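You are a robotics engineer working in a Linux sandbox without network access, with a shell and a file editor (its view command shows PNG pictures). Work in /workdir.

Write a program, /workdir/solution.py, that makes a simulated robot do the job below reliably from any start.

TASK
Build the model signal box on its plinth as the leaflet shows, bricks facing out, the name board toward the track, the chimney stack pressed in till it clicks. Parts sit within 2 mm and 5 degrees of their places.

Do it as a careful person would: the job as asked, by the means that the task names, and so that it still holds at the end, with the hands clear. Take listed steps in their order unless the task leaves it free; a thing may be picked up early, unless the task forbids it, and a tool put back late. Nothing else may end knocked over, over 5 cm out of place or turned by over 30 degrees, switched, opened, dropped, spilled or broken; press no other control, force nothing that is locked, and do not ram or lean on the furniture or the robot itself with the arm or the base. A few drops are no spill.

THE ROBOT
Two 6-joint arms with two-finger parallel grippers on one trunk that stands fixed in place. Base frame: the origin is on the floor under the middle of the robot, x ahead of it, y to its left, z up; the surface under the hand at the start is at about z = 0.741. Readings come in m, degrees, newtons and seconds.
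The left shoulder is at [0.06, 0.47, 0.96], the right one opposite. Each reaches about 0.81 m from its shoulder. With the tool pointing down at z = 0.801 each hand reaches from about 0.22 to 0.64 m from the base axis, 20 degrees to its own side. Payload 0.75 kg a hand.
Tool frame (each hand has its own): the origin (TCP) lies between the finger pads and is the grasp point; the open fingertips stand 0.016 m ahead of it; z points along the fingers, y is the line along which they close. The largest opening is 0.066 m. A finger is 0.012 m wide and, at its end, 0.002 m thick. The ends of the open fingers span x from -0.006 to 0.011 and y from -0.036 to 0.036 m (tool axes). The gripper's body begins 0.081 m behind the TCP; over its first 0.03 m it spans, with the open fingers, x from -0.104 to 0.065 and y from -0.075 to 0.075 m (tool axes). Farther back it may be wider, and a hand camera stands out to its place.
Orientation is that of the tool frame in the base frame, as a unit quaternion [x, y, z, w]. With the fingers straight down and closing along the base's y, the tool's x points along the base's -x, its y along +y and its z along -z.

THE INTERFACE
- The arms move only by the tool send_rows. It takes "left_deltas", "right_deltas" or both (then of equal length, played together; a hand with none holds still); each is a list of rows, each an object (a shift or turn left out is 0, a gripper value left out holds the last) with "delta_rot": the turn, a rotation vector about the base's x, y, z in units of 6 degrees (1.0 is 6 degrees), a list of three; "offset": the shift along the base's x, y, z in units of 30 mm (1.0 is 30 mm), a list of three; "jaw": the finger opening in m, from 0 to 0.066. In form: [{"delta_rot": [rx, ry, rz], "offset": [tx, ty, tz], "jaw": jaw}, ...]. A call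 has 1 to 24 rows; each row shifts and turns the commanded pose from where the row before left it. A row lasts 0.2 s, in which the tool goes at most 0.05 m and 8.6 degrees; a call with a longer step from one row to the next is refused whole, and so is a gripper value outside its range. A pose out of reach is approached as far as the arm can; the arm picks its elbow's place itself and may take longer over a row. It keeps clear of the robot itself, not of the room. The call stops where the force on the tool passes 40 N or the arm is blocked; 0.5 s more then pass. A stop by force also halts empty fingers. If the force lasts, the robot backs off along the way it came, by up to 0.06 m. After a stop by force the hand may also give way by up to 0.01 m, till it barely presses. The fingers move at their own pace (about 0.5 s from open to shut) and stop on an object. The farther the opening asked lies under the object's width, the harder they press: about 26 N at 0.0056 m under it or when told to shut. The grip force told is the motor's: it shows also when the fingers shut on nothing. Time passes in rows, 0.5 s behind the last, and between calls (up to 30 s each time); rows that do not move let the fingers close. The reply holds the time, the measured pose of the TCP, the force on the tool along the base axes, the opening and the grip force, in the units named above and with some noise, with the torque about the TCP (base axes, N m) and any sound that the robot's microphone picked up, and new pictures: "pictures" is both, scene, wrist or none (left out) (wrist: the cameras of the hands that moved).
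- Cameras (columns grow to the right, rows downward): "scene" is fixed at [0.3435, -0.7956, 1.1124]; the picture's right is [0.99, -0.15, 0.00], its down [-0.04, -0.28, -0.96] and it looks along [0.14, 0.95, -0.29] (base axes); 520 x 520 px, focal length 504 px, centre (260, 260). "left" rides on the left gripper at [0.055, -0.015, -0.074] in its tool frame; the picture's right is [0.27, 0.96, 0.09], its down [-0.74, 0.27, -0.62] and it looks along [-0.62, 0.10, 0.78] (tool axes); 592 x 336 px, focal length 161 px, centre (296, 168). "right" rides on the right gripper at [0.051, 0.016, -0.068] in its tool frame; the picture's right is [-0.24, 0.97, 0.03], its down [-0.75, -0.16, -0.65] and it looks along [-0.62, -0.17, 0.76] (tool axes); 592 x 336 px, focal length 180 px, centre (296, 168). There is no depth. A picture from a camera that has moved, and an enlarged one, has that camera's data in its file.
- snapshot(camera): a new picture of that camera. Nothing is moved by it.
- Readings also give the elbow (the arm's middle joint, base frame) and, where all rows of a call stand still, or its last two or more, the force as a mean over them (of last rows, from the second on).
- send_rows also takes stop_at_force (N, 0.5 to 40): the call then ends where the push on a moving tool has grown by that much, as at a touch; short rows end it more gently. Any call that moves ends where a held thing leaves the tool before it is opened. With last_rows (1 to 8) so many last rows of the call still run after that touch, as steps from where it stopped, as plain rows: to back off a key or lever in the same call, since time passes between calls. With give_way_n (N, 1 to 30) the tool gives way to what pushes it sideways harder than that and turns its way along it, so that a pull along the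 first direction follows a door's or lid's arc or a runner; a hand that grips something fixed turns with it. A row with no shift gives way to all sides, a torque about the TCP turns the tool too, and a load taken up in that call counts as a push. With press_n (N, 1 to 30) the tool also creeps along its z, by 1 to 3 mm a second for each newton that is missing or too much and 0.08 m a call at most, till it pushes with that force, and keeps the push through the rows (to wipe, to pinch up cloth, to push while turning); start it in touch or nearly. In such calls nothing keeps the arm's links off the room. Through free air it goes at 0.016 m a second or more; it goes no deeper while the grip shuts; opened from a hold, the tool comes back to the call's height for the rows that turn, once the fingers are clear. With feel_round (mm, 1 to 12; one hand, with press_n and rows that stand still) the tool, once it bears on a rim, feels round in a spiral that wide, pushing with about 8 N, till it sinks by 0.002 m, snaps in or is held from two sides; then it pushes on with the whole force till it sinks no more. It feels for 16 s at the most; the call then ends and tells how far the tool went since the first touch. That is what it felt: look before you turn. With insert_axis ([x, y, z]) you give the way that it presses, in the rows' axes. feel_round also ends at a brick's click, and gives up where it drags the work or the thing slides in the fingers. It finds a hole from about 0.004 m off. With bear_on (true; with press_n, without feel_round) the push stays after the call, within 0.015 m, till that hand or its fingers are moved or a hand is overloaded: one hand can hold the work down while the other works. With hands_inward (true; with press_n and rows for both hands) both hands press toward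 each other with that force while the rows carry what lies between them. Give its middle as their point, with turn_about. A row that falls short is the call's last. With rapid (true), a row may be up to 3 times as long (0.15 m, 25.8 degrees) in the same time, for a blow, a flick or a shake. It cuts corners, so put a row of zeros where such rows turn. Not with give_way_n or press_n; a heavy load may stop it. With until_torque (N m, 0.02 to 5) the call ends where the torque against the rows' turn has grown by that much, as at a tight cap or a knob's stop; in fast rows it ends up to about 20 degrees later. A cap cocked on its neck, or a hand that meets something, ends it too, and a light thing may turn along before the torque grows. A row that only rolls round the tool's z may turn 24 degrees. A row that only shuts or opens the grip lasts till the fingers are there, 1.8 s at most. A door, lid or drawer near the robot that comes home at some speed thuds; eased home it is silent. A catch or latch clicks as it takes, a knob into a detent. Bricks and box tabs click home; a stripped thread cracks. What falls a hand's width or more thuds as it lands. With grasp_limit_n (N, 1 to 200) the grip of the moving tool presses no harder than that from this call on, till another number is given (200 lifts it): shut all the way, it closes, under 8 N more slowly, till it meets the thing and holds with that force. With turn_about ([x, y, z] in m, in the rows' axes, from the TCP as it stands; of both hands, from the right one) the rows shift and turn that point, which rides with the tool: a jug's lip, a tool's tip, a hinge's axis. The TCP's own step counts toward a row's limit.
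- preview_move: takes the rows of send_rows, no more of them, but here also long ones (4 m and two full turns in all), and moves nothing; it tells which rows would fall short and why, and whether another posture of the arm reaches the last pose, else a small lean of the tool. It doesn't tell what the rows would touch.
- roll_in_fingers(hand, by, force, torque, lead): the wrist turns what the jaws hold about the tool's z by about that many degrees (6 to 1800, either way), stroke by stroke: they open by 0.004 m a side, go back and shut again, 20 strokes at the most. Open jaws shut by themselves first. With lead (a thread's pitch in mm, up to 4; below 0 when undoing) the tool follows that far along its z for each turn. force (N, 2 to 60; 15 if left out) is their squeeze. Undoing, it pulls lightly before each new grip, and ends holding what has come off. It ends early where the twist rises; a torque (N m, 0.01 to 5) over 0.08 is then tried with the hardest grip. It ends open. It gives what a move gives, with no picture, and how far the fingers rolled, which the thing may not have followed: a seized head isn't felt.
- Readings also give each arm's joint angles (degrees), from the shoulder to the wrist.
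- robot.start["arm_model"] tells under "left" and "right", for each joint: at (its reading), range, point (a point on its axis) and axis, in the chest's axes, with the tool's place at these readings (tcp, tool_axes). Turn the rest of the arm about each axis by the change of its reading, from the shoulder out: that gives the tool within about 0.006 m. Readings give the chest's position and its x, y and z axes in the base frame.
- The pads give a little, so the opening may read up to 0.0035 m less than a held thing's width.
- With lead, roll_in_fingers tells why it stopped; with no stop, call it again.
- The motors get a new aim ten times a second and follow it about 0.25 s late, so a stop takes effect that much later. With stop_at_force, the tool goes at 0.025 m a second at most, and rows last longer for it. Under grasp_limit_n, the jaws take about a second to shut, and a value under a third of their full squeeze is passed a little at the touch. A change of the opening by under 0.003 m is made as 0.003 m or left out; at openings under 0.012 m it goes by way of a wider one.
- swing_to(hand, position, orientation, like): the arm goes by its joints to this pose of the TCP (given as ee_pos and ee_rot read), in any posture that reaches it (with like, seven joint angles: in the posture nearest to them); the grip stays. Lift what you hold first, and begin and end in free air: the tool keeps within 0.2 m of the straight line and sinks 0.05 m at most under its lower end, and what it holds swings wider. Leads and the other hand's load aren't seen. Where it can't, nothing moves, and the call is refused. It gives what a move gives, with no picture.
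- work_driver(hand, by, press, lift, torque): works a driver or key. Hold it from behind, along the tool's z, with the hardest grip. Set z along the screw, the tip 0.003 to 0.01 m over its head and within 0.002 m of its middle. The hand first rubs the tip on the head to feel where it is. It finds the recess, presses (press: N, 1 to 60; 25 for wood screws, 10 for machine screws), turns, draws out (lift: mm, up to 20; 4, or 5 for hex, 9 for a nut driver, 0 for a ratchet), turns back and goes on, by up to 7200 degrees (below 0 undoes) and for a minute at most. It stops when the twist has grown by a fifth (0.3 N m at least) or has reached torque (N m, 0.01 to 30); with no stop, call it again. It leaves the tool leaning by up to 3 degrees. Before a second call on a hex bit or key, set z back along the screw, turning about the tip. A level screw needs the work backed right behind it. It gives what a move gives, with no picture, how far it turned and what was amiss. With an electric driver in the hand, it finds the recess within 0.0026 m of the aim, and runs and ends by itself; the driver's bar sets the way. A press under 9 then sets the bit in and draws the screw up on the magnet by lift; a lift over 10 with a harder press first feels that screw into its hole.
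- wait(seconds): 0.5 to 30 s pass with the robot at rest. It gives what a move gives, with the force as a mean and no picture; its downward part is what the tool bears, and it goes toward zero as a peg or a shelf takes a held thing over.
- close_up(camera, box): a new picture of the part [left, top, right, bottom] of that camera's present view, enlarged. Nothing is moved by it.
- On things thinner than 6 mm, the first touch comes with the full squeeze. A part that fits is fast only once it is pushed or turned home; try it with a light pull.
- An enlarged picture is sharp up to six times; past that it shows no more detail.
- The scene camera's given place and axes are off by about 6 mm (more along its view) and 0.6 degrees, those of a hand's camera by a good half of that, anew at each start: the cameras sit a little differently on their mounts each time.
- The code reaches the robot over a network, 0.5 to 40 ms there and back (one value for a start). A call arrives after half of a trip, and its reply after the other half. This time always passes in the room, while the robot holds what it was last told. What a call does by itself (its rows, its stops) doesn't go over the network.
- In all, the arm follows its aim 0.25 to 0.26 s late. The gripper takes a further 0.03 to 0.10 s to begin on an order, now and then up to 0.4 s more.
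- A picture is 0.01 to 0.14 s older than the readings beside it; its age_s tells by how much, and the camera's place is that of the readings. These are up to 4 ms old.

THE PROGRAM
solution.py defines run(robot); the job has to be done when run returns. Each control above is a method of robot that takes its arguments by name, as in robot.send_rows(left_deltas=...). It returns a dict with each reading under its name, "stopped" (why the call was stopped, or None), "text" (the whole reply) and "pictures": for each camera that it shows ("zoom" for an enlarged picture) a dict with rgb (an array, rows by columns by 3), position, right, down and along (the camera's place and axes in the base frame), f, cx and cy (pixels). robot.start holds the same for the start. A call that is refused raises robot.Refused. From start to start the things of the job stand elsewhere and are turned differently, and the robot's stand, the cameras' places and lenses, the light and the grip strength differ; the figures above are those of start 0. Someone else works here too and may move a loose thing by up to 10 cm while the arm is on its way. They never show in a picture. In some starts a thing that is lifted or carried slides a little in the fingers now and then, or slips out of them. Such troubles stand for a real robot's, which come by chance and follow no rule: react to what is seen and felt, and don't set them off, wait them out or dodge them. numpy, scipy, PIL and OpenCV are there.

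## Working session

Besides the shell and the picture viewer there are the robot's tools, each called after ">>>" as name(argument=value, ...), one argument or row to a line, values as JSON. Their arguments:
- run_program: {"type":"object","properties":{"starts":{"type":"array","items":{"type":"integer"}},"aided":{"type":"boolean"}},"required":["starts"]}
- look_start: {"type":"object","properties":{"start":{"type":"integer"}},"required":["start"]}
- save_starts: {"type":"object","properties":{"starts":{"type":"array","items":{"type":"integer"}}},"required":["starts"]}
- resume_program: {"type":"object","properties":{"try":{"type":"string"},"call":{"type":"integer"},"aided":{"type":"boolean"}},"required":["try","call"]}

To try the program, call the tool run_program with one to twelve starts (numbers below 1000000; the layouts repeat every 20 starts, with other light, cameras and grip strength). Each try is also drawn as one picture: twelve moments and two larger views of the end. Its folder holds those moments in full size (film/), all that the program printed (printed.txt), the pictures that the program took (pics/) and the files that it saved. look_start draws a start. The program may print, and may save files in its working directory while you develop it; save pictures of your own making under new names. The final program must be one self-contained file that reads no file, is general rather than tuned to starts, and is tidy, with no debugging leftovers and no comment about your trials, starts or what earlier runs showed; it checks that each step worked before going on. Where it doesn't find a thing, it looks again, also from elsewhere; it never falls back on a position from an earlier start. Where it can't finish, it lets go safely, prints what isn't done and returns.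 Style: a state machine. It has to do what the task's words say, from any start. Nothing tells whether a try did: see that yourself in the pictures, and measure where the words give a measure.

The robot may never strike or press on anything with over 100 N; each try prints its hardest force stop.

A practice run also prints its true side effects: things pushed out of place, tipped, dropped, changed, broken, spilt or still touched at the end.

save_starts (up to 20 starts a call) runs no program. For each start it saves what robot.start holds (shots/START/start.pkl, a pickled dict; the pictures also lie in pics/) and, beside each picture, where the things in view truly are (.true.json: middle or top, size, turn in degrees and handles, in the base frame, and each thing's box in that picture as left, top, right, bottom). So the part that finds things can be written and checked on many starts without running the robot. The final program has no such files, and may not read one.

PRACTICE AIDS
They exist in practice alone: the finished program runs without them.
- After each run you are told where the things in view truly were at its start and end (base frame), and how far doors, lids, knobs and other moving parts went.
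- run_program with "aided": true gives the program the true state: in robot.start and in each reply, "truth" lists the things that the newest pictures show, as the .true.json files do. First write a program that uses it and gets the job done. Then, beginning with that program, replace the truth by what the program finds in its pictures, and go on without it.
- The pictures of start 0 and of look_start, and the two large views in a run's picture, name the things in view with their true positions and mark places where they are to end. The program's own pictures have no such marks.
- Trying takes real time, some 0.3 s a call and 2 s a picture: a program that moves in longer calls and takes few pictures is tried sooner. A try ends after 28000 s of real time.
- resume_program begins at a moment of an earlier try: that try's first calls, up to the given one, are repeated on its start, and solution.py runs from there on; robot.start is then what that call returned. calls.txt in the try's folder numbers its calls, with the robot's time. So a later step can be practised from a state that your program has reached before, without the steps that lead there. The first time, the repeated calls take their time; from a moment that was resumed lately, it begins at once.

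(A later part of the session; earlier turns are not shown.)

>>> run_program(
  starts=[0],
)

```text
start 0: the program ran to its end; ended at 0 s after 13 calls; force stops 0; side effects: none; picture: runs/003_start0/film.png
truly, at the start (base frame, m): two-window wall middle [0.499, 0.246, 0.775], turned -92.0 degrees; flue wall middle [0.448, 0.242, 0.775], turned -90.0 degrees; door wall middle [0.371, 0.282, 0.775], turned -90.0 degrees; one-window wall middle [0.371, 0.202, 0.775], turned -90.0 degrees; socketed floor middle [0.55, 0.013, 0.759], turned 7.0 degrees; lever frame middle [0.606, -0.184, 0.764], turned -4.0 degrees; model stove middle [0.559, -0.237, 0.771], turned 85.0 degrees; model desk middle [0.282, -0.226, 0.753], turned -4.0 degrees; glazed cabin middle [0.33, -0.154, 0.776], turned 83.0 degrees; slate roof middle [0.446, -0.193, 0.768], turned 78.0 degrees; green stair unit middle [0.509, -0.269, 0.78], turned 114.0 degrees; brick chimney stack middle [0.553, -0.057, 0.758], turned 103.0 degrees; signal box plinth middle [0.403, 0.008, 0.782], turned -90.0 degrees; signal box kit board middle [0.446, 0.008, 0.751], turned -90.0 degrees
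truly, at the end (base frame, m): two-window wall middle [0.499, 0.246, 0.775], turned -92.0 degrees; flue wall middle [0.448, 0.242, 0.775], turned -90.0 degrees; door wall middle [0.371, 0.282, 0.775], turned -90.0 degrees; one-window wall middle [0.371, 0.202, 0.775], turned -90.0 degrees; socketed floor middle [0.55, 0.013, 0.759], turned 7.0 degrees; lever frame middle [0.606, -0.184, 0.764], turned -4.0 degrees; model stove middle [0.559, -0.237, 0.771], turned 85.0 degrees; model desk middle [0.282, -0.226, 0.753], turned -4.0 degrees; glazed cabin middle [0.33, -0.154, 0.776], turned 83.0 degrees; slate roof middle [0.446, -0.193, 0.768], turned 78.0 degrees; green stair unit middle [0.509, -0.269, 0.78], turned 114.0 degrees; brick chimney stack middle [0.553, -0.057, 0.758], turned 103.0 degrees; signal box plinth middle [0.403, 0.008, 0.782], turned -90.0 degrees; signal box kit board middle [0.446, 0.008, 0.751], turned -90.0 degrees
: 288.9, 'age_s': 0.074, 'rgb': (520, 520, 3)}
5.78 times; it has an f, cx and cy of its own {'position': array([ 0.3435, -0.7956,  1.1124]), 'right': array([ 0.9891, -0.1471,  0.    ]), 'down': array([-0.0421, -0.2831, -0.9582]), 'along': array([ 0.1409,  0.9477, -0.2862]), 'f': 2909.9, 'cx': -982.2, 'cy': 231.1, 'age_s': 0.084, 'rgb': (520, 520, 3)}
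5.78 times; it has an f, cx and cy of its own {'position': array([ 0.3435, -0.7956,  1.1124]), 'right': array([ 0.9891, -0.1471,  0.    ]), 'down': array([-0.0421, -0.2831, -0.9582]), 'along': array([ 0.1409,  0.9477, -0.2862]), 'f': 2909.9, 'cx': -520.0, 'cy': -57.8, 'age_s': 0.094, 'rgb': (520, 520, 3)}
5.20 times; it has an f, cx and cy of its own {'position': array([ 0.3435, -0.7956,  1.1124]), 'right': array([ 0.9891, -0.1471,  0.    ]), 'down': array([-0.0421, -0.2831, -0.9582]), 'along': array([ 0.1409,  0.9477, -0.2862]), 'f': 2618.9, 'cx': 364.0, 'cy': 104.0, 'age_s': 0.081, 'rgb': (520, 520, 3)}
5.20 times; it has an f, cx and cy of its own {'position': array([ 0.3435, -0.7956,  1.1124]), 'right': array([ 0.9891, -0.1471,  0.    ]), 'down': array([-0.0421, -0.2831, -0.9582]), 'along': array([ 0.1409,  0.9477, -0.2862]), 'f': 2618.9, 'cx': 520.0, 'cy': -260.0, 'age_s': 0.091, 'rgb': (520, 520, 3)}
5.20 times; it has an f, cx and cy of its own {'position': array([ 0.3435, -0.7956,  1.1124]), 'right': array([ 0.9891, -0.1471,  0.    ]), 'down': array([-0.0421, -0.2831, -0.9582]), 'along': array([ 0.1409,  0.9477, -0.2862]), 'f': 2618.9, 'cx': 104.0, 'cy': -364.0, 'age_s': 0.091, 'rgb': (520, 520, 3)}
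5.20 times; it has an f, cx and cy of its own {'position': array([ 0.3435, -0.7956,  1.1124]), 'right': array([ 0.9891, -0.1471,  0.    ]), 'down': array([-0.0421, -0.2831, -0.9582]), 'along': array([ 0.1409,  0.9477, -0.2862]), 'f': 2618.9, 'cx': -260.0, 'cy': -364.0, 'age_s': 0.068, 'rgb': (520, 520, 3)}
5.78 times; it has an f, cx and cy of its own {'position': array([ 0.3435, -0.7956,  1.1124]), 'right': array([ 0.9891, -0.1471,  0.    ]), 'down': array([-0.0421, -0.2831, -0.9582]), 'along': array([ 0.1409,  0.9477, -0.2862]), 'f': 2909.9, 'cx': -57.8, 'cy': -57.8, 'age_s': 0.088, 'rgb': (520, 520, 3)}
2.15 times; it has an f, cx and cy of its own {'position': array([ 0.2845, -0.0896,  1.072 ]), 'right': array([ 0.2306,  0.9722, -0.0424]), 'down': array([ 0.7537, -0.1508,  0.6397]), 'along': array([ 0.6155, -0.1795, -0.7675]), 'f': 387.2, 'cx': 104.3, 'cy': -25.8, 'age_s': 0.099, 'rgb': (336, 592, 3)}
```

```bash
cd /workdir; ls runs/003_start0 runs/003_start0/*; cat > mont.py <<'E'
import sys
from PIL import Image
def mont(files,out,cols=3,scale=1.0):
    ims=[Image.open(f).convert('RGB') if isinstance(f,str) else Image.fromarray(f) for f in files]
    if scale!=1: ims=[i.resize((int(i.width*scale),int(i.height*scale)),Image.LANCZOS) for i in ims]
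    w=max(i.width for i in ims);h=max(i.height for i in ims)
    rows=(len(ims)+cols-1)//cols
    M=Image.new('RGB',(w*cols,h*rows))
    for k,i in enumerate(ims): M.paste(i,((k%cols)*w,(k//cols)*h))
    M.save(out)
if __name__=='__main__':
    mont(sys.argv[4:],sys.argv[1],int(sys.argv[2]),float(sys.argv[3]))
E
f=(runs/003_start0/pics/*zoom*.png); python3 mont.py /tmp/a.png 3 1 ${f[@]:0:6}; python3 mont.py /tmp/b.png 3 1 ${f[@]:6:6}
```

```text
runs/003_start0/calls.txt
runs/003_start0/film.png
runs/003_start0/printed.txt
runs/003_start0/solution.py

runs/003_start0:
calls.txt
film
film.png
pics
printed.txt
solution.py

runs/003_start0/film:
00_0s.png
01_0s.png
02_0s.png
03_0s.png
04_0s.png
05_0s.png
06_0s.png
07_0s.png
08_0s.png
09_0s.png
10_0s.png
11_0s.png

runs/003_start0/pics:
000_left.json
000_left.png
000_right.json
000_right.png
000_scene.json
000_scene.png
001_zoom.json
001_zoom.png
002_zoom.json
002_zoom.png
003_zoom.json
003_zoom.png
004_zoom.json
004_zoom.png
005_zoom.json
005_zoom.png
006_zoom.json
006_zoom.png
007_zoom.json
007_zoom.png
008_zoom.json
008_zoom.png
009_zoom.json
009_zoom.png
010_zoom.json
010_zoom.png
011_zoom.json
011_zoom.png
012_zoom.json
012_zoom.png
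013_zoom.json
013_zoom.png
```

View /tmp/a.png

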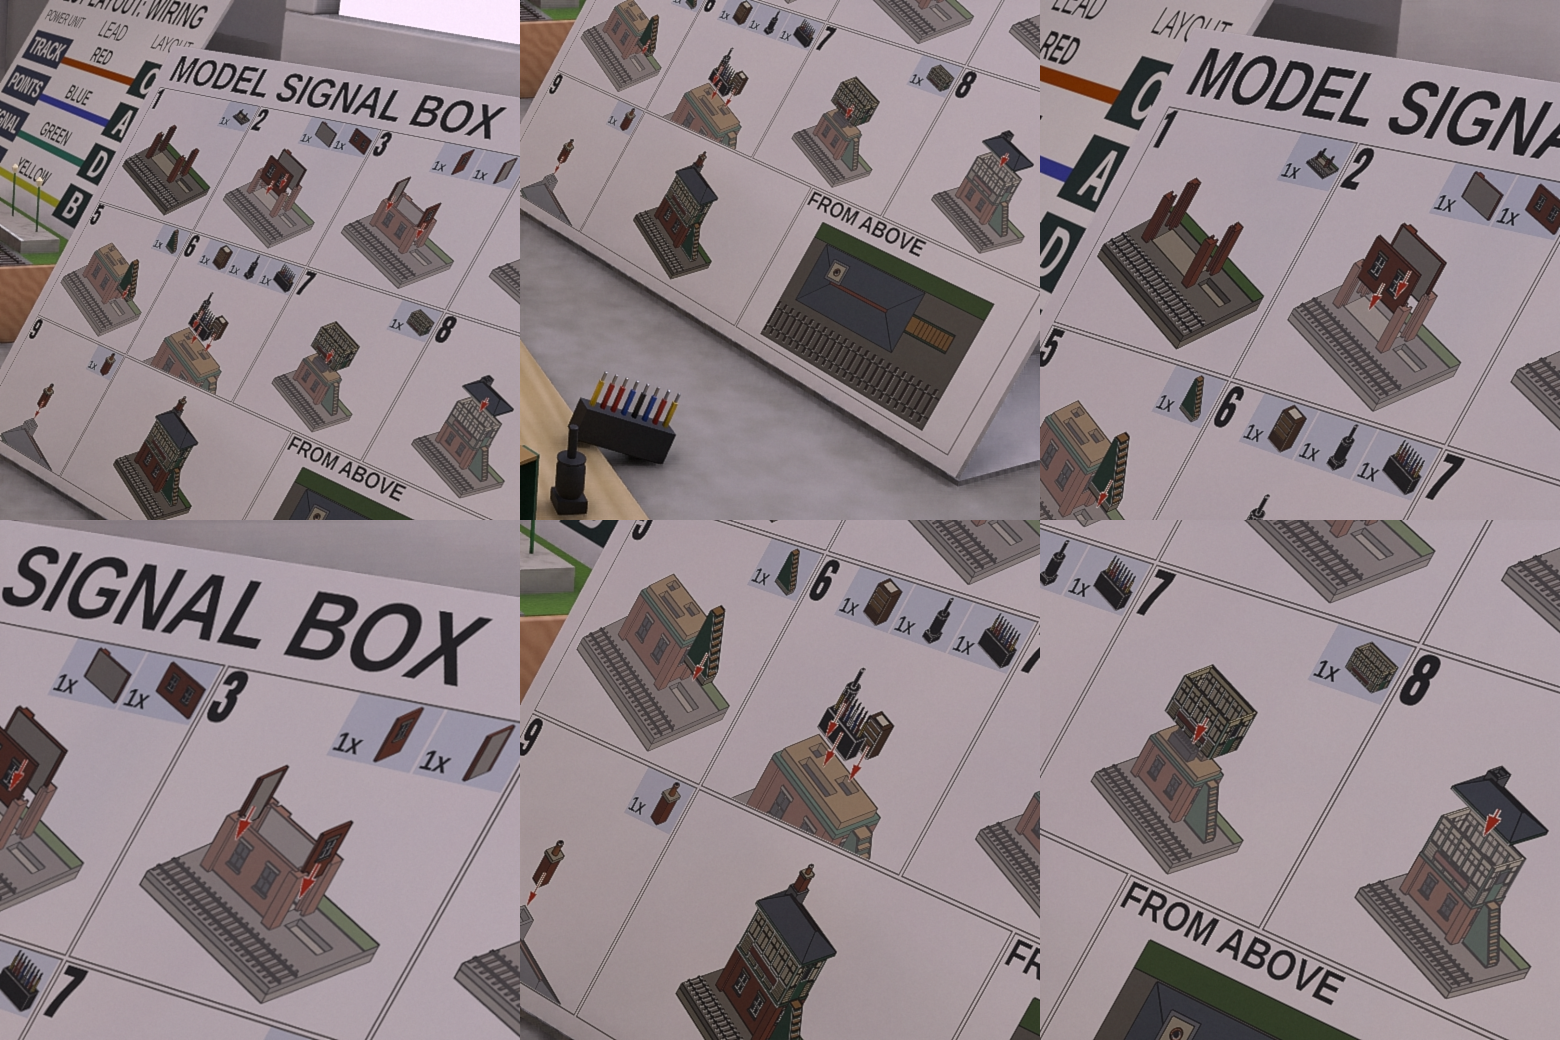

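View /tmp/b.png

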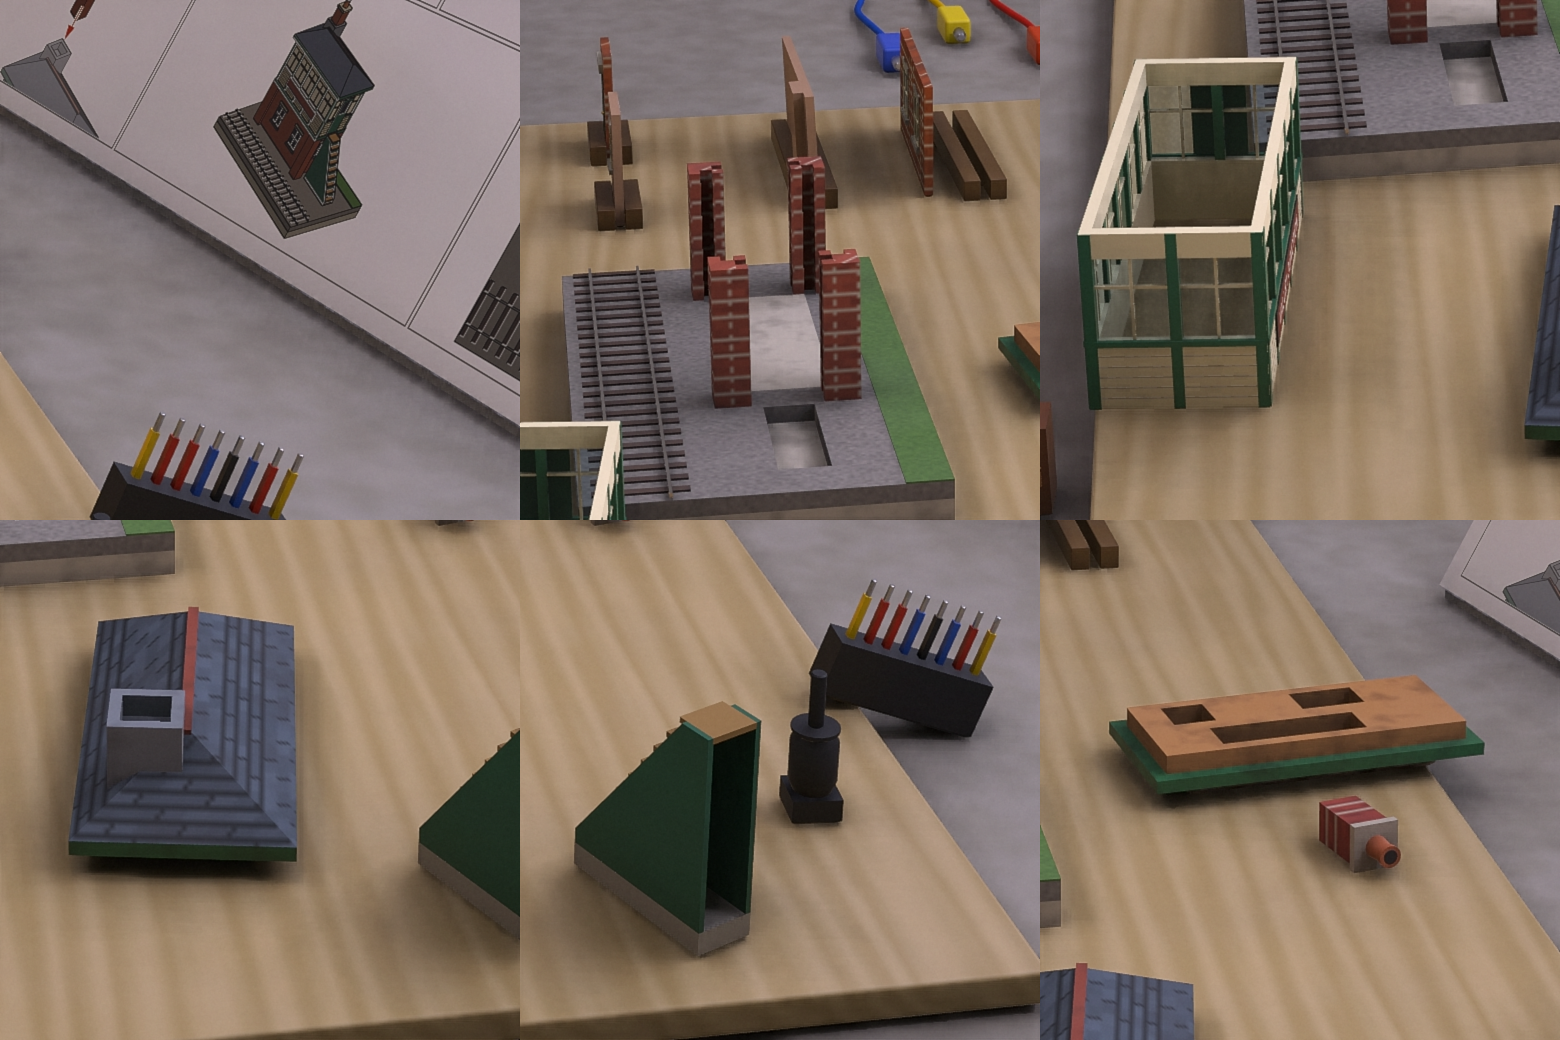

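View /workdir/runs/003_start0/film.png

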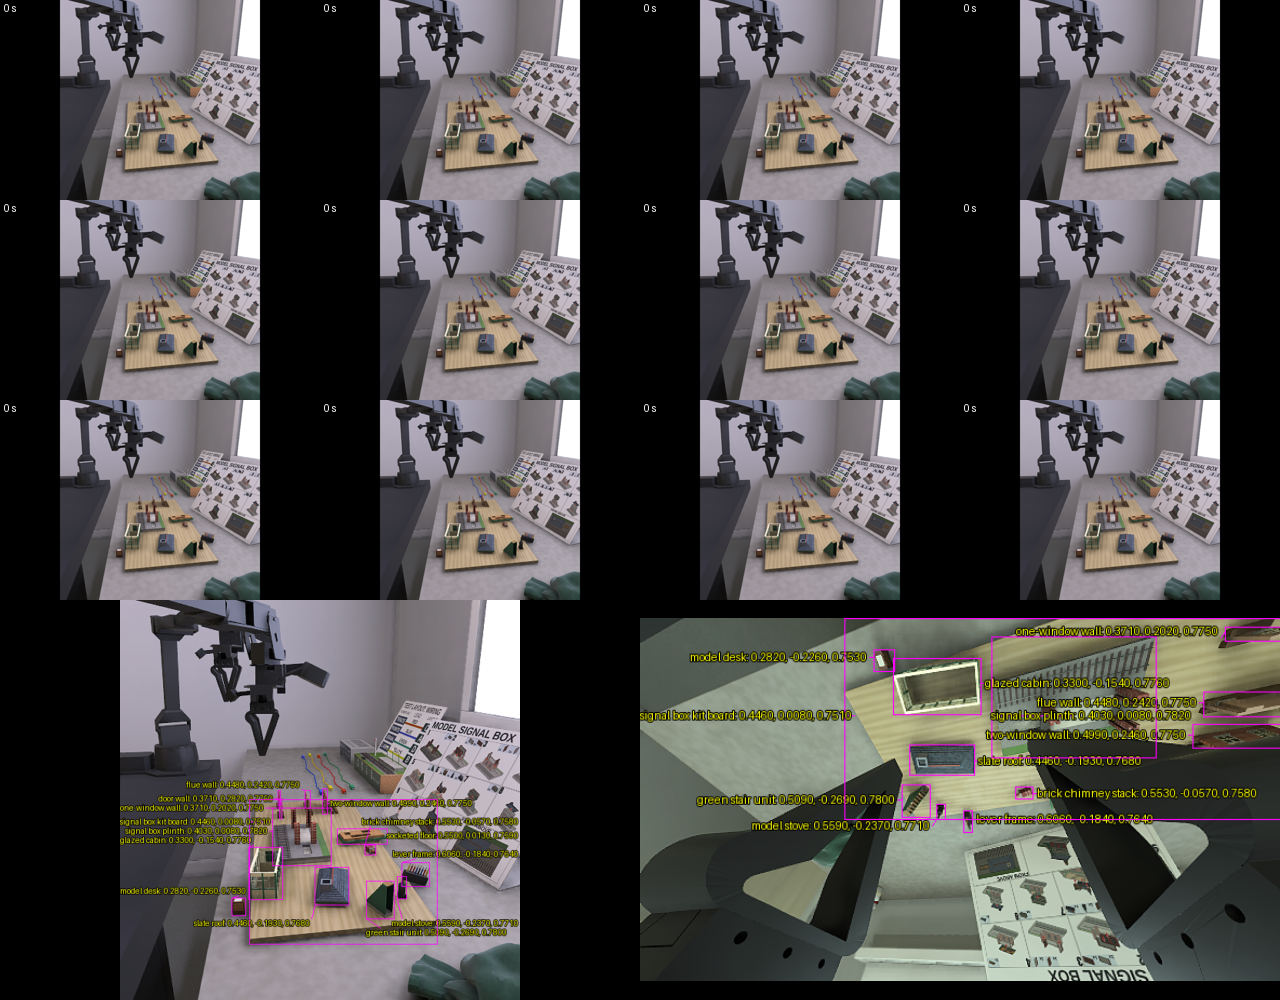

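```bash
cd /workdir; cat > solution.py <<'E'
import numpy as np, time, os
from scipy.spatial.transform import Rotation as Rot
np.set_printoptions(precision=2,suppress=True,linewidth=200)
def run(robot):
    print(os.getcwd(), os.cpu_count())
    r=robot.start
    cmd=np.array(r['right_ee_pos'])
    def go(d,n=1,tag='',**k):
        nonlocal cmd
        d=np.array(d)/1000
        t=time.time()
        r=robot.send_rows(right_deltas=[{'offset':list(d/n/0.03)}]*n,**k)
        cmd=cmd+d
        rv=(Rot.from_quat(r['right_ee_rot'])*Rot.from_quat([0,1,0,0]).inv()).as_rotvec(degrees=True)
        print(tag,d*1000,'pos',np.array(r['right_ee_pos'])*1000,'err',(np.array(r['right_ee_pos'])-cmd)*1000,'rot',rv,'F',r['right_ft_force'],r['right_joint angles'],r['clock'],round(time.time()-t,2))
        return r
    r=go([0,0,0]); print(r['text']); print(r.keys())
    go([0,0,0])
    go([60,-100,-100],8)
    go([0,0,0]);go([0,0,0])
    for ax in range(3):
        for s in (1,-1):
            for i in range(7):
                d=np.zeros(3);d[ax]=s
                go(d)
    for s in (1,-1):
        for i in range(8): go([0.3*s,0,0])
    r=go([0,0,0],pictures='both')
    print(robot.preview_move(right_deltas=[{'offset':[10,0,0]}]))
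    print(robot.preview_move(right_deltas=[{'offset':[1,0,0]}]))
    for j in (0.04,0.02,0.012,0.006,0.0):
        r=robot.send_rows(right_deltas=[{'jaw':j}],pictures='wrist')
        print(j,r['right_grip_width'],r['right_gripper_force'],r['clock'])
    t=time.time(); r=robot.close_up(camera='right',box=[246,120,346,176]); print(time.time()-t,r['text'],r.keys())
    t=time.time(); r=robot.close_up(camera='right',box=[246,100,346,200]); print(time.time()-t,r['text'],r.keys())
    t=time.time(); r=robot.snapshot(camera='scene'); print(time.time()-t,r['text'],r.keys())
    t=time.time(); r=robot.close_up(camera='scene',box=[120,80,340,300]); print(time.time()-t,r['text'],r.keys())
E
```

```text
(no output)
```

>>> run_program(
  starts=[0],
)

```text
start 0: the program ran to its end; ended at 52 s after 75 calls; force stops 0; side effects: none; picture: runs/004_start0/film.png
truly, at the start (base frame, m): two-window wall middle [0.499, 0.246, 0.775], turned -92.0 degrees; flue wall middle [0.448, 0.242, 0.775], turned -90.0 degrees; door wall middle [0.371, 0.282, 0.775], turned -90.0 degrees; one-window wall middle [0.371, 0.202, 0.775], turned -90.0 degrees; socketed floor middle [0.55, 0.013, 0.759], turned 7.0 degrees; lever frame middle [0.606, -0.184, 0.764], turned -4.0 degrees; model stove middle [0.559, -0.237, 0.771], turned 85.0 degrees; model desk middle [0.282, -0.226, 0.753], turned -4.0 degrees; glazed cabin middle [0.33, -0.154, 0.776], turned 83.0 degrees; slate roof middle [0.446, -0.193, 0.768], turned 78.0 degrees; green stair unit middle [0.509, -0.269, 0.78], turned 114.0 degrees; brick chimney stack middle [0.553, -0.057, 0.758], turned 103.0 degrees; signal box plinth middle [0.403, 0.008, 0.782], turned -90.0 degrees; signal box kit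 board middle [0.446, 0.008, 0.751], turned -90.0 degrees
truly, at the end (base frame, m): two-window wall middle [0.499, 0.246, 0.775], turned -92.0 degrees; flue wall middle [0.448, 0.242, 0.775], turned -90.0 degrees; door wall middle [0.371, 0.282, 0.775], turned -90.0 degrees; one-window wall middle [0.371, 0.202, 0.775], turned -90.0 degrees; socketed floor middle [0.55, 0.013, 0.759], turned 7.0 degrees; lever frame middle [0.606, -0.184, 0.764], turned -4.0 degrees; model stove middle [0.559, -0.237, 0.771], turned 85.0 degrees; model desk middle [0.282, -0.226, 0.753], turned -4.0 degrees; glazed cabin middle [0.33, -0.154, 0.776], turned 83.0 degrees; slate roof middle [0.446, -0.193, 0.768], turned 78.0 degrees; green stair unit middle [0.509, -0.269, 0.78], turned 114.0 degrees; brick chimney stack middle [0.553, -0.057, 0.758], turned 103.0 degrees; signal box plinth middle [0.403, 0.008, 0.782], turned -90.0 degrees; signal box kit board middle [0.446, 0.008, 0.751], turned -90.0 degrees; green t-shirt middle [0.588, -0.501, 0.772], its own corners (two of the hem, then the upper outer ends) [[0.667, -0.497, 0.742], [0.595, -0.505, 0.742], [0.539, -0.403, 0.742], [0.643, -0.578, 0.742]], the middle of its top edge [0.504, -0.479, 0.746], 20% lying open; signal box leaflet middle [0.788, -0.006, 0.872], turned -76.0 degrees
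 395.1 -207.7  903.9] err [-2.5 -0.9  0.3] rot [-0.57  0.92  0.23] F [-0.2, 1.2, -0.4] [38.0, 19.1, 0.0, 94.5, 0.1, 67.6, 37.7] 41.3 0.43
 [-0.3  0.   0. ] pos [ 395.1 -207.7  903.9] err [-2.2 -0.9  0.3] rot [-0.57  0.92  0.23] F [0.7, 0.2, 0.6] [38.0, 19.1, 0.0, 94.5, 0.1, 67.6, 37.7] 42.0 0.43
 [-0.3  0.   0. ] pos [ 395.1 -207.7  903.9] err [-1.9 -0.9  0.3] rot [-0.57  0.92  0.23] F [-2.3, -1.9, -0.2] [38.0, 19.1, 0.0, 94.5, 0.1, 67.6, 37.7] 42.8 0.48
 [-0.3  0.   0. ] pos [ 395.1 -207.7  903.9] err [-1.6 -0.9  0.3] rot [-0.57  0.92  0.23] F [-2.6, -2.5, -0.5] [38.0, 19.1, 0.0, 94.5, 0.1, 67.6, 37.7] 43.5 0.47
 [-0.3  0.   0. ] pos [ 395.1 -207.7  903.9] err [-1.3 -0.9  0.3] rot [-0.57  0.92  0.23] F [1.8, 0.3, 0.5] [38.0, 19.1, 0.0, 94.5, 0.1, 67.6, 37.7] 44.2 0.45
 [-0.3  0.   0. ] pos [ 395.1 -207.7  903.9] err [-1.  -0.9  0.3] rot [-0.57  0.92  0.23] F [1.1, 0.3, 0.9] [38.0, 19.1, 0.0, 94.5, 0.1, 67.6, 37.7] 44.9 0.45
 [-0.3  0.   0. ] pos [ 395.1 -207.7  903.9] err [-0.7 -0.9  0.3] rot [-0.57  0.92  0.23] F [4.2, 3.6, 1.4] [38.0, 19.1, 0.0, 94.5, 0.1, 67.6, 37.7] 45.6 0.45
 [-0.3  0.   0. ] pos [ 395.1 -207.7  903.8] err [-0.4 -0.9  0.2] rot [-0.57  1.03  0.23] F [6.3, 4.9, 2.0] [38.0, 19.1, 0.0, 94.5, 0.1, 67.5, 37.7] 46.3 0.57
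 [0. 0. 0.] pos [ 395.1 -207.7  903.8] err [-0.4 -0.9  0.2] rot [-0.57  1.03  0.23] F [6.8, 5.4, 1.0] [38.0, 19.1, 0.0, 94.5, 0.1, 67.5, 37.7] 47.0 0.95
{'stopped': None, 'text': 'right hand would fall short: row 1 (row 1: the arm is stretched; short by 0.112 m and 0.0 degrees; no clear posture reaches the last pose from here)', 'right hand would fall short': 'row 1 (row 1: the arm is stretched; short by 0.112 m and 0.0 degrees; no clear posture reaches the last pose from here)', 'pictures': {}}
{'stopped': None, 'text': 'every row is in reach', 'every row is in reach': '', 'pictures': {}}
0.04 0.04 0.0 48.0
0.02 0.02 0.2 48.9
0.012 0.012 0.2 49.8
0.006 0.006 0.0 50.7
0.0 0.0 20.6 51.7
0.280301570892334 5.92 times; it has an f, cx and cy of its own dict_keys(['stopped', 'text', '5.92 times; it has an f, cx and cy of its own', 'pictures'])
0.2716841697692871 3.36 times; it has an f, cx and cy of its own dict_keys(['stopped', 'text', '3.36 times; it has an f, cx and cy of its own', 'pictures'])
0.35504794120788574 taken dict_keys(['stopped', 'text', 'taken', 'pictures'])
0.5903489589691162 2.36 times; it has an f, cx and cy of its own dict_keys(['stopped', 'text', '2.36 times; it has an f, cx and cy of its own', 'pictures'])
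```

```bash
cd /workdir; cat runs/004_start0/printed.txt | cut -c1-260; ls runs/004_start0/pics; head -5 runs/004_start0/calls.txt
```

```text
/workdir/runs/004_start0 2
 [0. 0. 0.] pos [ 335.5 -106.7 1003.6] err [0.  0.1 0. ] rot [-0.69  0.57  0.23] F [-3.0, -4.6, -3.4] [52.8, 20.3, 0.0, 73.1, 0.1, 87.7, 52.6] 0.7 0.45
clock: 0.7
left_ee_pos: [0.2637, 0.1168, 1.0834]
left_ee_rot: [0.003, 1.0, 0.006, -0.006]
left_ft_force: [0.1, 1.0, -0.2]
left_mean force: [-0.26, 0.39, -0.32]
left_ft_torque: [0.05, -0.08, 0.07]
left_grip_width: 0.066
left_gripper_force: 0.1
left_joint angles: [59.9, 10.6, 0.0, 71.9, 0.3, 98.5, 59.6]
left_elbow: [0.117, 0.3719, 1.244]
right_ee_pos: [0.3355, -0.1067, 1.0036]
right_ee_rot: [-0.002, 1.0, -0.006, -0.005]
right_ft_force: [-3.0, -4.6, -3.4]
right_mean force: [-2.98, -3.12, -1.97]
right_ft_torque: [0.27, -0.26, 0.02]
right_grip_width: 0.066
right_gripper_force: 0.0
right_joint angles: [52.8, 20.3, 0.0, 73.1, 0.1, 87.7, 52.6]
right_elbow: [0.1571, -0.343, 1.221]
right joints allow a turn about the tool's z of: [120.0, -220.0]
chest position: [0.0001, -0.0001, 0.9599]
chest axes: [[1.0, 0.0, 0.0], [0.0, 1.0, 0.0], [0.0, 0.0, 1.0]]
dict_keys(['stopped', 'text', 'clock', 'left_ee_pos', 'left_ee_rot', 'left_ft_force', 'left_mean force', 'left_ft_torque', 'left_grip_width', 'left_gripper_force', 'left_joint angles', 'left_elbow', 'right_ee_pos', 'right_ee_rot', 'right_ft_force', 'right_mean
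 [0. 0. 0.] pos [ 335.5 -106.7 1003.6] err [0.  0.1 0. ] rot [-0.69  0.57  0.23] F [-3.2, -4.8, -4.1] [52.8, 20.3, 0.0, 73.1, 0.1, 87.7, 52.6] 1.4 0.4
 [  60. -100. -100.] pos [ 394.9 -207.3  906.3] err [-0.6 -0.5  2.7] rot [-0.57  0.92  0.11] F [5.9, 5.2, 1.9] [38.1, 18.9, 0.0, 94.3, 0.1, 67.8, 37.9] 3.6 1.19
 [0. 0. 0.] pos [ 394.9 -207.3  906.1] err [-0.6 -0.5  2.5] rot [-0.57  0.8   0.11] F [5.8, 4.9, 2.3] [38.1, 18.9, 0.0, 94.3, 0.1, 67.8, 37.8] 4.3 0.43
 [0. 0. 0.] pos [ 394.9 -207.3  906.1] err [-0.6 -0.5  2.5] rot [-0.57  0.8   0.11] F [5.6, 4.2, 1.3] [38.1, 18.9, 0.0, 94.3, 0.1, 67.8, 37.8] 5.0 0.44
 [1. 0. 0.] pos [ 394.9 -207.3  906.1] err [-1.6 -0.5  2.5] rot [-0.57  0.8   0.23] F [0.4, -0.2, 0.7] [38.1, 18.9, 0.0, 94.3, 0.1, 67.8, 37.8] 5.7 0.43
 [1. 0. 0.] pos [ 394.9 -207.3  906.1] err [-2.6 -0.5  2.5] rot [-0.57  0.8   0.23] F [-0.9, -0.5, 0.1] [38.1, 18.9, 0.0, 94.3, 0.1, 67.8, 37.8] 6.4 0.59
 [1. 0. 0.] pos [ 395.7 -208.2  906.3] err [-2.8 -1.4  2.7] rot [-0.57  0.8   0.23] F [-7.2, -4.8, -0.2] [37.9, 18.9, 0.0, 94.3, 0.1, 67.8, 37.6] 7.1 0.42
 [1. 0. 0.] pos [ 396.8 -208.3  906.7] err [-2.7 -1.5  3.1] rot [-0.46  0.69  0.23] F [-9.4, -6.9, -0.5] [37.8, 18.9, 0.0, 94.2, 0.1, 67.8, 37.5] 7.8 0.42
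 [1. 0. 0.] pos [ 396.8 -208.3  906.3] err [-3.7 -1.5  2.7] rot [-0.46  0.8   0.23] F [-8.7, -6.7, -0.3] [37.8, 19.0, 0.0, 94.2, 0.1, 67.8, 37.5] 8.6 0.41
 [1. 0. 0.] pos [ 397.9 -208.2  906.1] err [-3.6 -1.4  2.5] rot [-0.46  0.69  0.23] F [-8.7, -6.2, -0.4] [37.8, 19.1, 0.0, 94.0, 0.1, 67.8, 37.4] 9.3 0.42
 [1. 0. 0.] pos [ 397.9 -208.1  906.1] err [-4.6 -1.3  2.5] rot [-0.46  0.69  0.23] F [-8.5, -5.9, -0.7] [37.8, 19.1, 0.0, 94.0, 0.1, 67.8, 37.4] 10.0 0.43
 [-1.  0.  0.] pos [ 397.9 -208.1  906.1] err [-3.6 -1.3  2.5] rot [-0.46  0.69  0.23] F [-7.8, -6.4, -1.1] [37.8, 19.1, 0.0, 94.0, 0.1, 67.8, 37.4] 10.7 0.4
 [-1.  0.  0.] pos [ 397.9 -208.1  906.2] err [-2.6 -1.3  2.6] rot [-0.46  0.69  0.23] F [-6.2, -5.0, -0.9] [37.8, 19.1, 0.0, 94.0, 0.1, 67.8, 37.4] 11.4 0.43
 [-1.  0.  0.] pos [ 397.9 -208.1  906.2] err [-1.6 -1.3  2.6] rot [-0.46  0.69  0.23] F [0.2, -0.2, 2.2] [37.8, 19.1, 0.0, 94.0, 0.1, 67.8, 37.4] 12.1 0.56
 [-1.  0.  0.] pos [ 397.9 -208.1  906.2] err [-0.6 -1.3  2.6] rot [-0.46  0.69  0.23] F [1.2, -0.3, 2.5] [37.8, 19.1, 0.0, 94.0, 0.1, 67.8, 37.4] 12.8 0.41
 [-1.  0.  0.] pos [ 397.9 -208.1  906.2] err [ 0.4 -1.3  2.6] rot [-0.46  0.69  0.23] F [3.3, 2.2, 2.0] [37.8, 19.1, 0.0, 94.0, 0.1, 67.8, 37.4] 13.5 0.41
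 [-1.  0.  0.] pos [ 397.6 -208.3  905.7] err [ 1.1 -1.5  2.1] rot [-0.46  0.8   0.23] F [5.5, 3.6, 2.4] [37.8, 19.1, 0.0, 94.1, 0.1, 67.7, 37.5] 14.2 0.41
 [-1.  0.  0.] pos [ 395.6 -208.7  904. ] err [ 0.1 -1.9  0.4] rot [-0.69  1.03  0.23] F [6.9, 5.1, 1.2] [37.9, 19.1, 0.0, 94.5, 0.1, 67.6, 37.6] 15.0 0.41
 [0. 1. 0.] pos [ 394.7 -207.4  904. ] err [-0.8 -1.6  0.4] rot [-0.69  1.03  0.23] F [5.4, 3.6, 1.0] [38.1, 19.1, 0.0, 94.5, 0.1, 67.6, 37.8] 15.7 0.4
 [0. 1. 0.] pos [ 394.3 -206.9  904. ] err [-1.2 -2.1  0.4] rot [-0.69  1.03  0.23] F [0.7, 0.7, 0.5] [38.1, 19.1, 0.0, 94.5, 0.1, 67.6, 37.9] 16.4 0.4
 [0. 1. 0.] pos [ 393.9 -206.6  904. ] err [-1.6 -2.8  0.4] rot [-0.69  1.03  0.23] F [-5.3, -4.3, -1.8] [38.2, 19.1, 0.0, 94.5, 0.1, 67.6, 37.9] 17.1 0.4
 [0. 1. 0.] pos [ 393.6 -206.1  904. ] err [-1.9 -3.3  0.4] rot [-0.69  1.03  0.23] F [-5.0, -4.8, -1.6] [38.3, 19.1, 0.0, 94.5, 0.1, 67.6, 38.0] 17.8 0.57
 [0. 1. 0.] pos [ 393.5 -204.5  905. ] err [-2.  -2.7  1.4] rot [-0.57  0.8   0.23] F [-7.2, -6.4, -2.9] [38.5, 19.1, 0.0, 94.3, 0.1, 67.6, 38.2] 18.5 0.42
 [0. 1. 0.] pos [ 394.  -203.7  905.5] err [-1.5 -2.9  1.9] rot [-0.46  0.8   0.23] F [-7.1, -7.2, -1.3] [38.5, 19.1, 0.0, 94.2, 0.1, 67.6, 38.3] 19.2 0.41
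 [0. 1. 0.] pos [ 394.  -202.9  906. ] err [-1.5 -3.1  2.4] rot [-0.46  0.69  0.23] F [-7.9, -7.3, -2.0] [38.6, 19.1, 0.0, 94.0, 0.1, 67.6, 38.3] 20.0 0.42
 [ 0. -1.  0.] pos [ 394.  -202.9  906. ] err [-1.5 -2.1  2.4] rot [-0.46  0.69  0.23] F [-4.4, -3.8, 0.0] [38.6, 19.1, 0.0, 94.0, 0.1, 67.7, 38.3] 20.7 0.41
 [ 0. -1.  0.] pos [ 394.  -202.9  906. ] err [-1.5 -1.1  2.4] rot [-0.46  0.69  0.23] F [-0.1, -0.9, 0.9] [38.6, 19.1, 0.0, 94.0, 0.1, 67.7, 38.3] 21.4 0.42
 [ 0. -1.  0.] pos [ 394.  -202.9  906.1] err [-1.5 -0.1  2.5] rot [-0.46  0.69  0.23] F [2.0, 1.0, 1.8] [38.6, 19.1, 0.0, 94.0, 0.1, 67.7, 38.3] 22.1 0.42
 [ 0. -1.  0.] pos [ 394.  -202.9  906.1] err [-1.5  0.9  2.5] rot [-0.46  0.69  0.23] F [2.2, 2.5, 2.8] [38.6, 19.1, 0.0, 94.0, 0.1, 67.7, 38.3] 22.8 0.41
 [ 0. -1.  0.] pos [ 393.9 -203.8  905.7] err [-1.6  1.   2.1] rot [-0.46  0.69  0.23] F [4.5, 4.6, 2.4] [38.5, 19.1, 0.0, 94.1, 0.1, 67.7, 38.2] 23.5 0.55
 [ 0. -1.  0.] pos [ 393.5 -205.7  903.8] err [-2.   0.1  0.2] rot [-0.57  0.92  0.23] F [5.7, 5.6, 2.2] [38.4, 19.1, 0.0, 94.5, 0.1, 67.5, 38.1] 24.2 0.41
 [ 0. -1.  0.] pos [ 393.8 -206.8  903.5] err [-1.7  0.  -0.1] rot [-0.57  0.92  0.23] F [5.5, 5.3, 0.1] [38.2, 19.1, 0.0, 94.6, 0.1, 67.4, 37.9] 24.9 0.41
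 [0. 0. 1.] pos [ 393.8 -206.8  903.5] err [-1.7  0.  -1.1] rot [-0.57  0.92  0.23] F [5.4, 3.9, -0.4] [38.2, 19.1, 0.0, 94.6, 0.1, 67.4, 37.9] 25.7 0.44
 [0. 0. 1.] pos [ 393.6 -206.9  903.5] err [-1.9 -0.1 -2.1] rot [-0.69  1.03  0.23] F [4.3, 3.1, -2.7] [38.2, 19.1, 0.0, 94.6, 0.1, 67.5, 37.9] 26.4 0.41
 [0. 0. 1.] pos [ 393.5 -207.1  903.5] err [-2.  -0.3 -3.1] rot [-0.8   1.15  0.23] F [5.5, 3.7, -3.1] [38.2, 19.1, 0.0, 94.6, 0.1, 67.7, 37.9] 27.1 0.4
 [0. 0. 1.] pos [ 392.6 -207.8  903.5] err [-2.9 -1.  -4.1] rot [-0.92  1.26  0.23] F [0.3, 0.1, -3.9] [38.2, 19.1, 0.0, 94.6, 0.1, 67.9, 37.9] 27.8 0.41
 [0. 0. 1.] pos [ 392.1 -208.1  903.5] err [-3.4 -1.3 -5.1] rot [-1.03  1.37  0.23] F [0.3, 1.4, -4.7] [38.2, 19.1, 0.0, 94.6, 0.1, 68.1, 37.9] 28.5 0.43
 [0. 0. 1.] pos [ 391.8 -208.6  903.6] err [-3.7 -1.8 -6. ] rot [-1.03  1.6   0.23] F [-0.4, 1.0, -6.0] [38.2, 19.1, 0.0, 94.6, 0.1, 68.3, 37.9] 29.2 0.6
 [0. 0. 1.] pos [ 391.8 -208.4  904.3] err [-3.7 -1.6 -6.3] rot [-1.15  1.6   0.23] F [-0.3, -0.4, -6.4] [38.2, 19.1, 0.0, 94.4, 0.1, 68.5, 37.9] 29.9 0.43
 [ 0.  0. -1.] pos [ 391.7 -208.4  904.4] err [-3.8 -1.6 -5.2] rot [-1.15  1.6   0.23] F [1.9, 1.1, -3.4] [38.2, 19.1, 0.0, 94.4, 0.1, 68.5, 37.9] 30.6 0.4
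 [ 0.  0. -1.] pos [ 391.8 -208.4  904.3] err [-3.7 -1.6 -4.3] rot [-1.15  1.6   0.23] F [3.7, 2.4, -2.5] [38.2, 19.1, 0.0, 94.4, 0.1, 68.5, 37.9] 31.4 0.42
 [ 0.  0. -1.] pos [ 392.2 -208.   904.3] err [-3.3 -1.2 -3.3] rot [-1.15  1.49  0.23] F [3.0, 1.2, -2.1] [38.2, 19.1, 0.0, 94.4, 0.1, 68.3, 37.9] 32.1 0.41
 [ 0.  0. -1.] pos [ 393.  -207.5  904.2] err [-2.5 -0.7 -2.4] rot [-0.92  1.26  0.23] F [7.7, 6.2, 0.0] [38.2, 19.1, 0.0, 94.4, 0.1, 68.1, 37.9] 32.8 0.39
 [ 0.  0. -1.] pos [ 393.4 -207.2  904.2] err [-2.1 -0.4 -1.4] rot [-0.8   1.15  0.23] F [6.2, 6.2, 0.2] [38.2, 19.1, 0.0, 94.4, 0.1, 67.9, 37.9] 33.5 0.39
 [ 0.  0. -1.] pos [ 393.5 -207.   904.2] err [-2.  -0.2 -0.4] rot [-0.8   1.15  0.23] F [4.9, 5.0, -0.6] [38.2, 19.1, 0.0, 94.4, 0.1, 67.8, 37.9] 34.2 0.41
 [ 0.  0. -1.] pos [ 394.  -206.6  904.2] err [-1.5  0.2  0.6] rot [-0.57  0.92  0.23] F [6.1, 5.3, 1.8] [38.2, 19.1, 0.0, 94.4, 0.1, 67.6, 37.9] 34.9 0.57
 [0.3 0.  0. ] pos [ 393.9 -206.7  904. ] err [-1.9  0.1  0.4] rot [-0.69  0.92  0.23] F [6.2, 5.2, 1.6] [38.2, 19.1, 0.0, 94.5, 0.1, 67.6, 37.9] 35.6 0.42
 [0.3 0.  0. ] pos [ 393.9 -206.7  904. ] err [-2.2  0.1  0.4] rot [-0.69  0.92  0.23] F [6.4, 5.7, 1.1] [38.2, 19.1, 0.0, 94.5, 0.1, 67.6, 37.9] 36.4 0.43
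 [0.3 0.  0. ] pos [ 393.9 -206.7  904. ] err [-2.5  0.1  0.4] rot [-0.69  0.92  0.23] F [6.2, 5.6, 1.9] [38.2, 19.1, 0.0, 94.5, 0.1, 67.6, 37.9] 37.1 0.45
 [0.3 0.  0. ] pos [ 394.2 -206.8  904. ] err [-2.5  0.   0.4] rot [-0.69  0.92  0.23] F [4.7, 4.1, 0.5] [38.2, 19.1, 0.0, 94.5, 0.1, 67.6, 37.9] 37.8 0.47
 [0.3 0.  0. ] pos [ 394.2 -206.8  904. ] err [-2.8  0.   0.4] rot [-0.69  0.92  0.23] F [4.3, 3.0, 0.8] [38.2, 19.1, 0.0, 94.5, 0.1, 67.6, 37.9] 38.5 0.45
 [0.3 0.  0. ] pos [ 395.1 -207.6  903.9] err [-2.2 -0.8  0.3] rot [-0.57  0.92  0.23] F [0.4, 0.7, 0.1] [38.0, 19.1, 0.0, 94.5, 0.1, 67.6, 37.7] 39.2 0.42
 [0.3 0.  0. ] pos [ 395.1 -207.7  903.9] err [-2.5 -0.9  0.3] rot [-0.57  0.92  0.23] F [0.3, 1.6, -0.1] [38.0, 19.1, 0.0, 94.5, 0.1, 67.6, 37.7] 39.9 0.39
 [0.3 0.  0. ] pos [ 395.1 -207.7  903.9] err [-2.8 -0.9  0.3] rot [-0.57  0.92  0.23] F [0.9, 0.8, -0.3] [38.0, 19.1, 0.0, 94.5, 0.1, 67.6, 37.7] 40.6 0.53
 [-0.3  0.   0. ] pos [ 395.1 -207.7  903.9] err [-2.5 -0.9  0.3] rot [-0.57  0.92  0.23] F [-0.2, 1.2, -0.4] [38.0, 19.1, 0.0, 94.5, 0.1, 67.6, 37.7] 41.3 0.43
 [-0.3  0.   0. ] pos [ 395.1 -207.7  903.9] err [-2.2 -0.9  0.3] rot [-0.57  0.92  0.23] F [0.7, 0.2, 0.6] [38.0, 19.1, 0.0, 94.5, 0.1, 67.6, 37.7] 42.0 0.43
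 [-0.3  0.   0. ] pos [ 395.1 -207.7  903.9] err [-1.9 -0.9  0.3] rot [-0.57  0.92  0.23] F [-2.3, -1.9, -0.2] [38.0, 19.1, 0.0, 94.5, 0.1, 67.6, 37.7] 42.8 0.48
 [-0.3  0.   0. ] pos [ 395.1 -207.7  903.9] err [-1.6 -0.9  0.3] rot [-0.57  0.92  0.23] F [-2.6, -2.5, -0.5] [38.0, 19.1, 0.0, 94.5, 0.1, 67.6, 37.7] 43.5 0.47
 [-0.3  0.   0. ] pos [ 395.1 -207.7  903.9] err [-1.3 -0.9  0.3] rot [-0.57  0.92  0.23] F [1.8, 0.3, 0.5] [38.0, 19.1, 0.0, 94.5, 0.1, 67.6, 37.7] 44.2 0.45
 [-0.3  0.   0. ] pos [ 395.1 -207.7  903.9] err [-1.  -0.9  0.3] rot [-0.57  0.92  0.23] F [1.1, 0.3, 0.9] [38.0, 19.1, 0.0, 94.5, 0.1, 67.6, 37.7] 44.9 0.45
 [-0.3  0.   0. ] pos [ 395.1 -207.7  903.9] err [-0.7 -0.9  0.3] rot [-0.57  0.92  0.23] F [4.2, 3.6, 1.4] [38.0, 19.1, 0.0, 94.5, 0.1, 67.6, 37.7] 45.6 0.45
 [-0.3  0.   0. ] pos [ 395.1 -207.7  903.8] err [-0.4 -0.9  0.2] rot [-0.57  1.03  0.23] F [6.3, 4.9, 2.0] [38.0, 19.1, 0.0, 94.5, 0.1, 67.5, 37.7] 46.3 0.57
 [0. 0. 0.] pos [ 395.1 -207.7  903.8] err [-0.4 -0.9  0.2] rot [-0.57  1.03  0.23] F [6.8, 5.4, 1.0] [38.0, 19.1, 0.0, 94.5, 0.1, 67.5, 37.7] 47.0 0.95
{'stopped': None, 'text': 'right hand would fall short: row 1 (row 1: the arm is stretched; short by 0.112 m and 0.0 degrees; no clear posture reaches the last pose from here)', 'right hand would fall short': 'row 1 (row 1: the arm is stretched; short by 0.112
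{'stopped': None, 'text': 'every row is in reach', 'every row is in reach': '', 'pictures': {}}
0.04 0.04 0.0 48.0
0.02 0.02 0.2 48.9
0.012 0.012 0.2 49.8
0.006 0.006 0.0 50.7
0.0 0.0 20.6 51.7
0.280301570892334 5.92 times; it has an f, cx and cy of its own dict_keys(['stopped', 'text', '5.92 times; it has an f, cx and cy of its own', 'pictures'])
0.2716841697692871 3.36 times; it has an f, cx and cy of its own dict_keys(['stopped', 'text', '3.36 times; it has an f, cx and cy of its own', 'pictures'])
0.35504794120788574 taken dict_keys(['stopped', 'text', 'taken', 'pictures'])
0.5903489589691162 2.36 times; it has an f, cx and cy of its own dict_keys(['stopped', 'text', '2.36 times; it has an f, cx and cy of its own', 'pictures'])
000_left.json
000_left.png
000_right.json
000_right.png
000_scene.json
000_scene.png
072_right.json
072_right.png
072_scene.json
072_scene.png
075_right.json
075_right.png
076_right.json
076_right.png
077_right.json
077_right.png
078_right.json
078_right.png
079_right.json
079_right.png
080_zoom.json
080_zoom.png
081_zoom.json
081_zoom.png
082_scene.json
082_scene.png
083_zoom.json
083_zoom.png
1 0.7 s send_rows
2 1.4 s send_rows
3 3.6 s send_rows
4 4.3 s send_rows
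5 5.0 s send_rows
```

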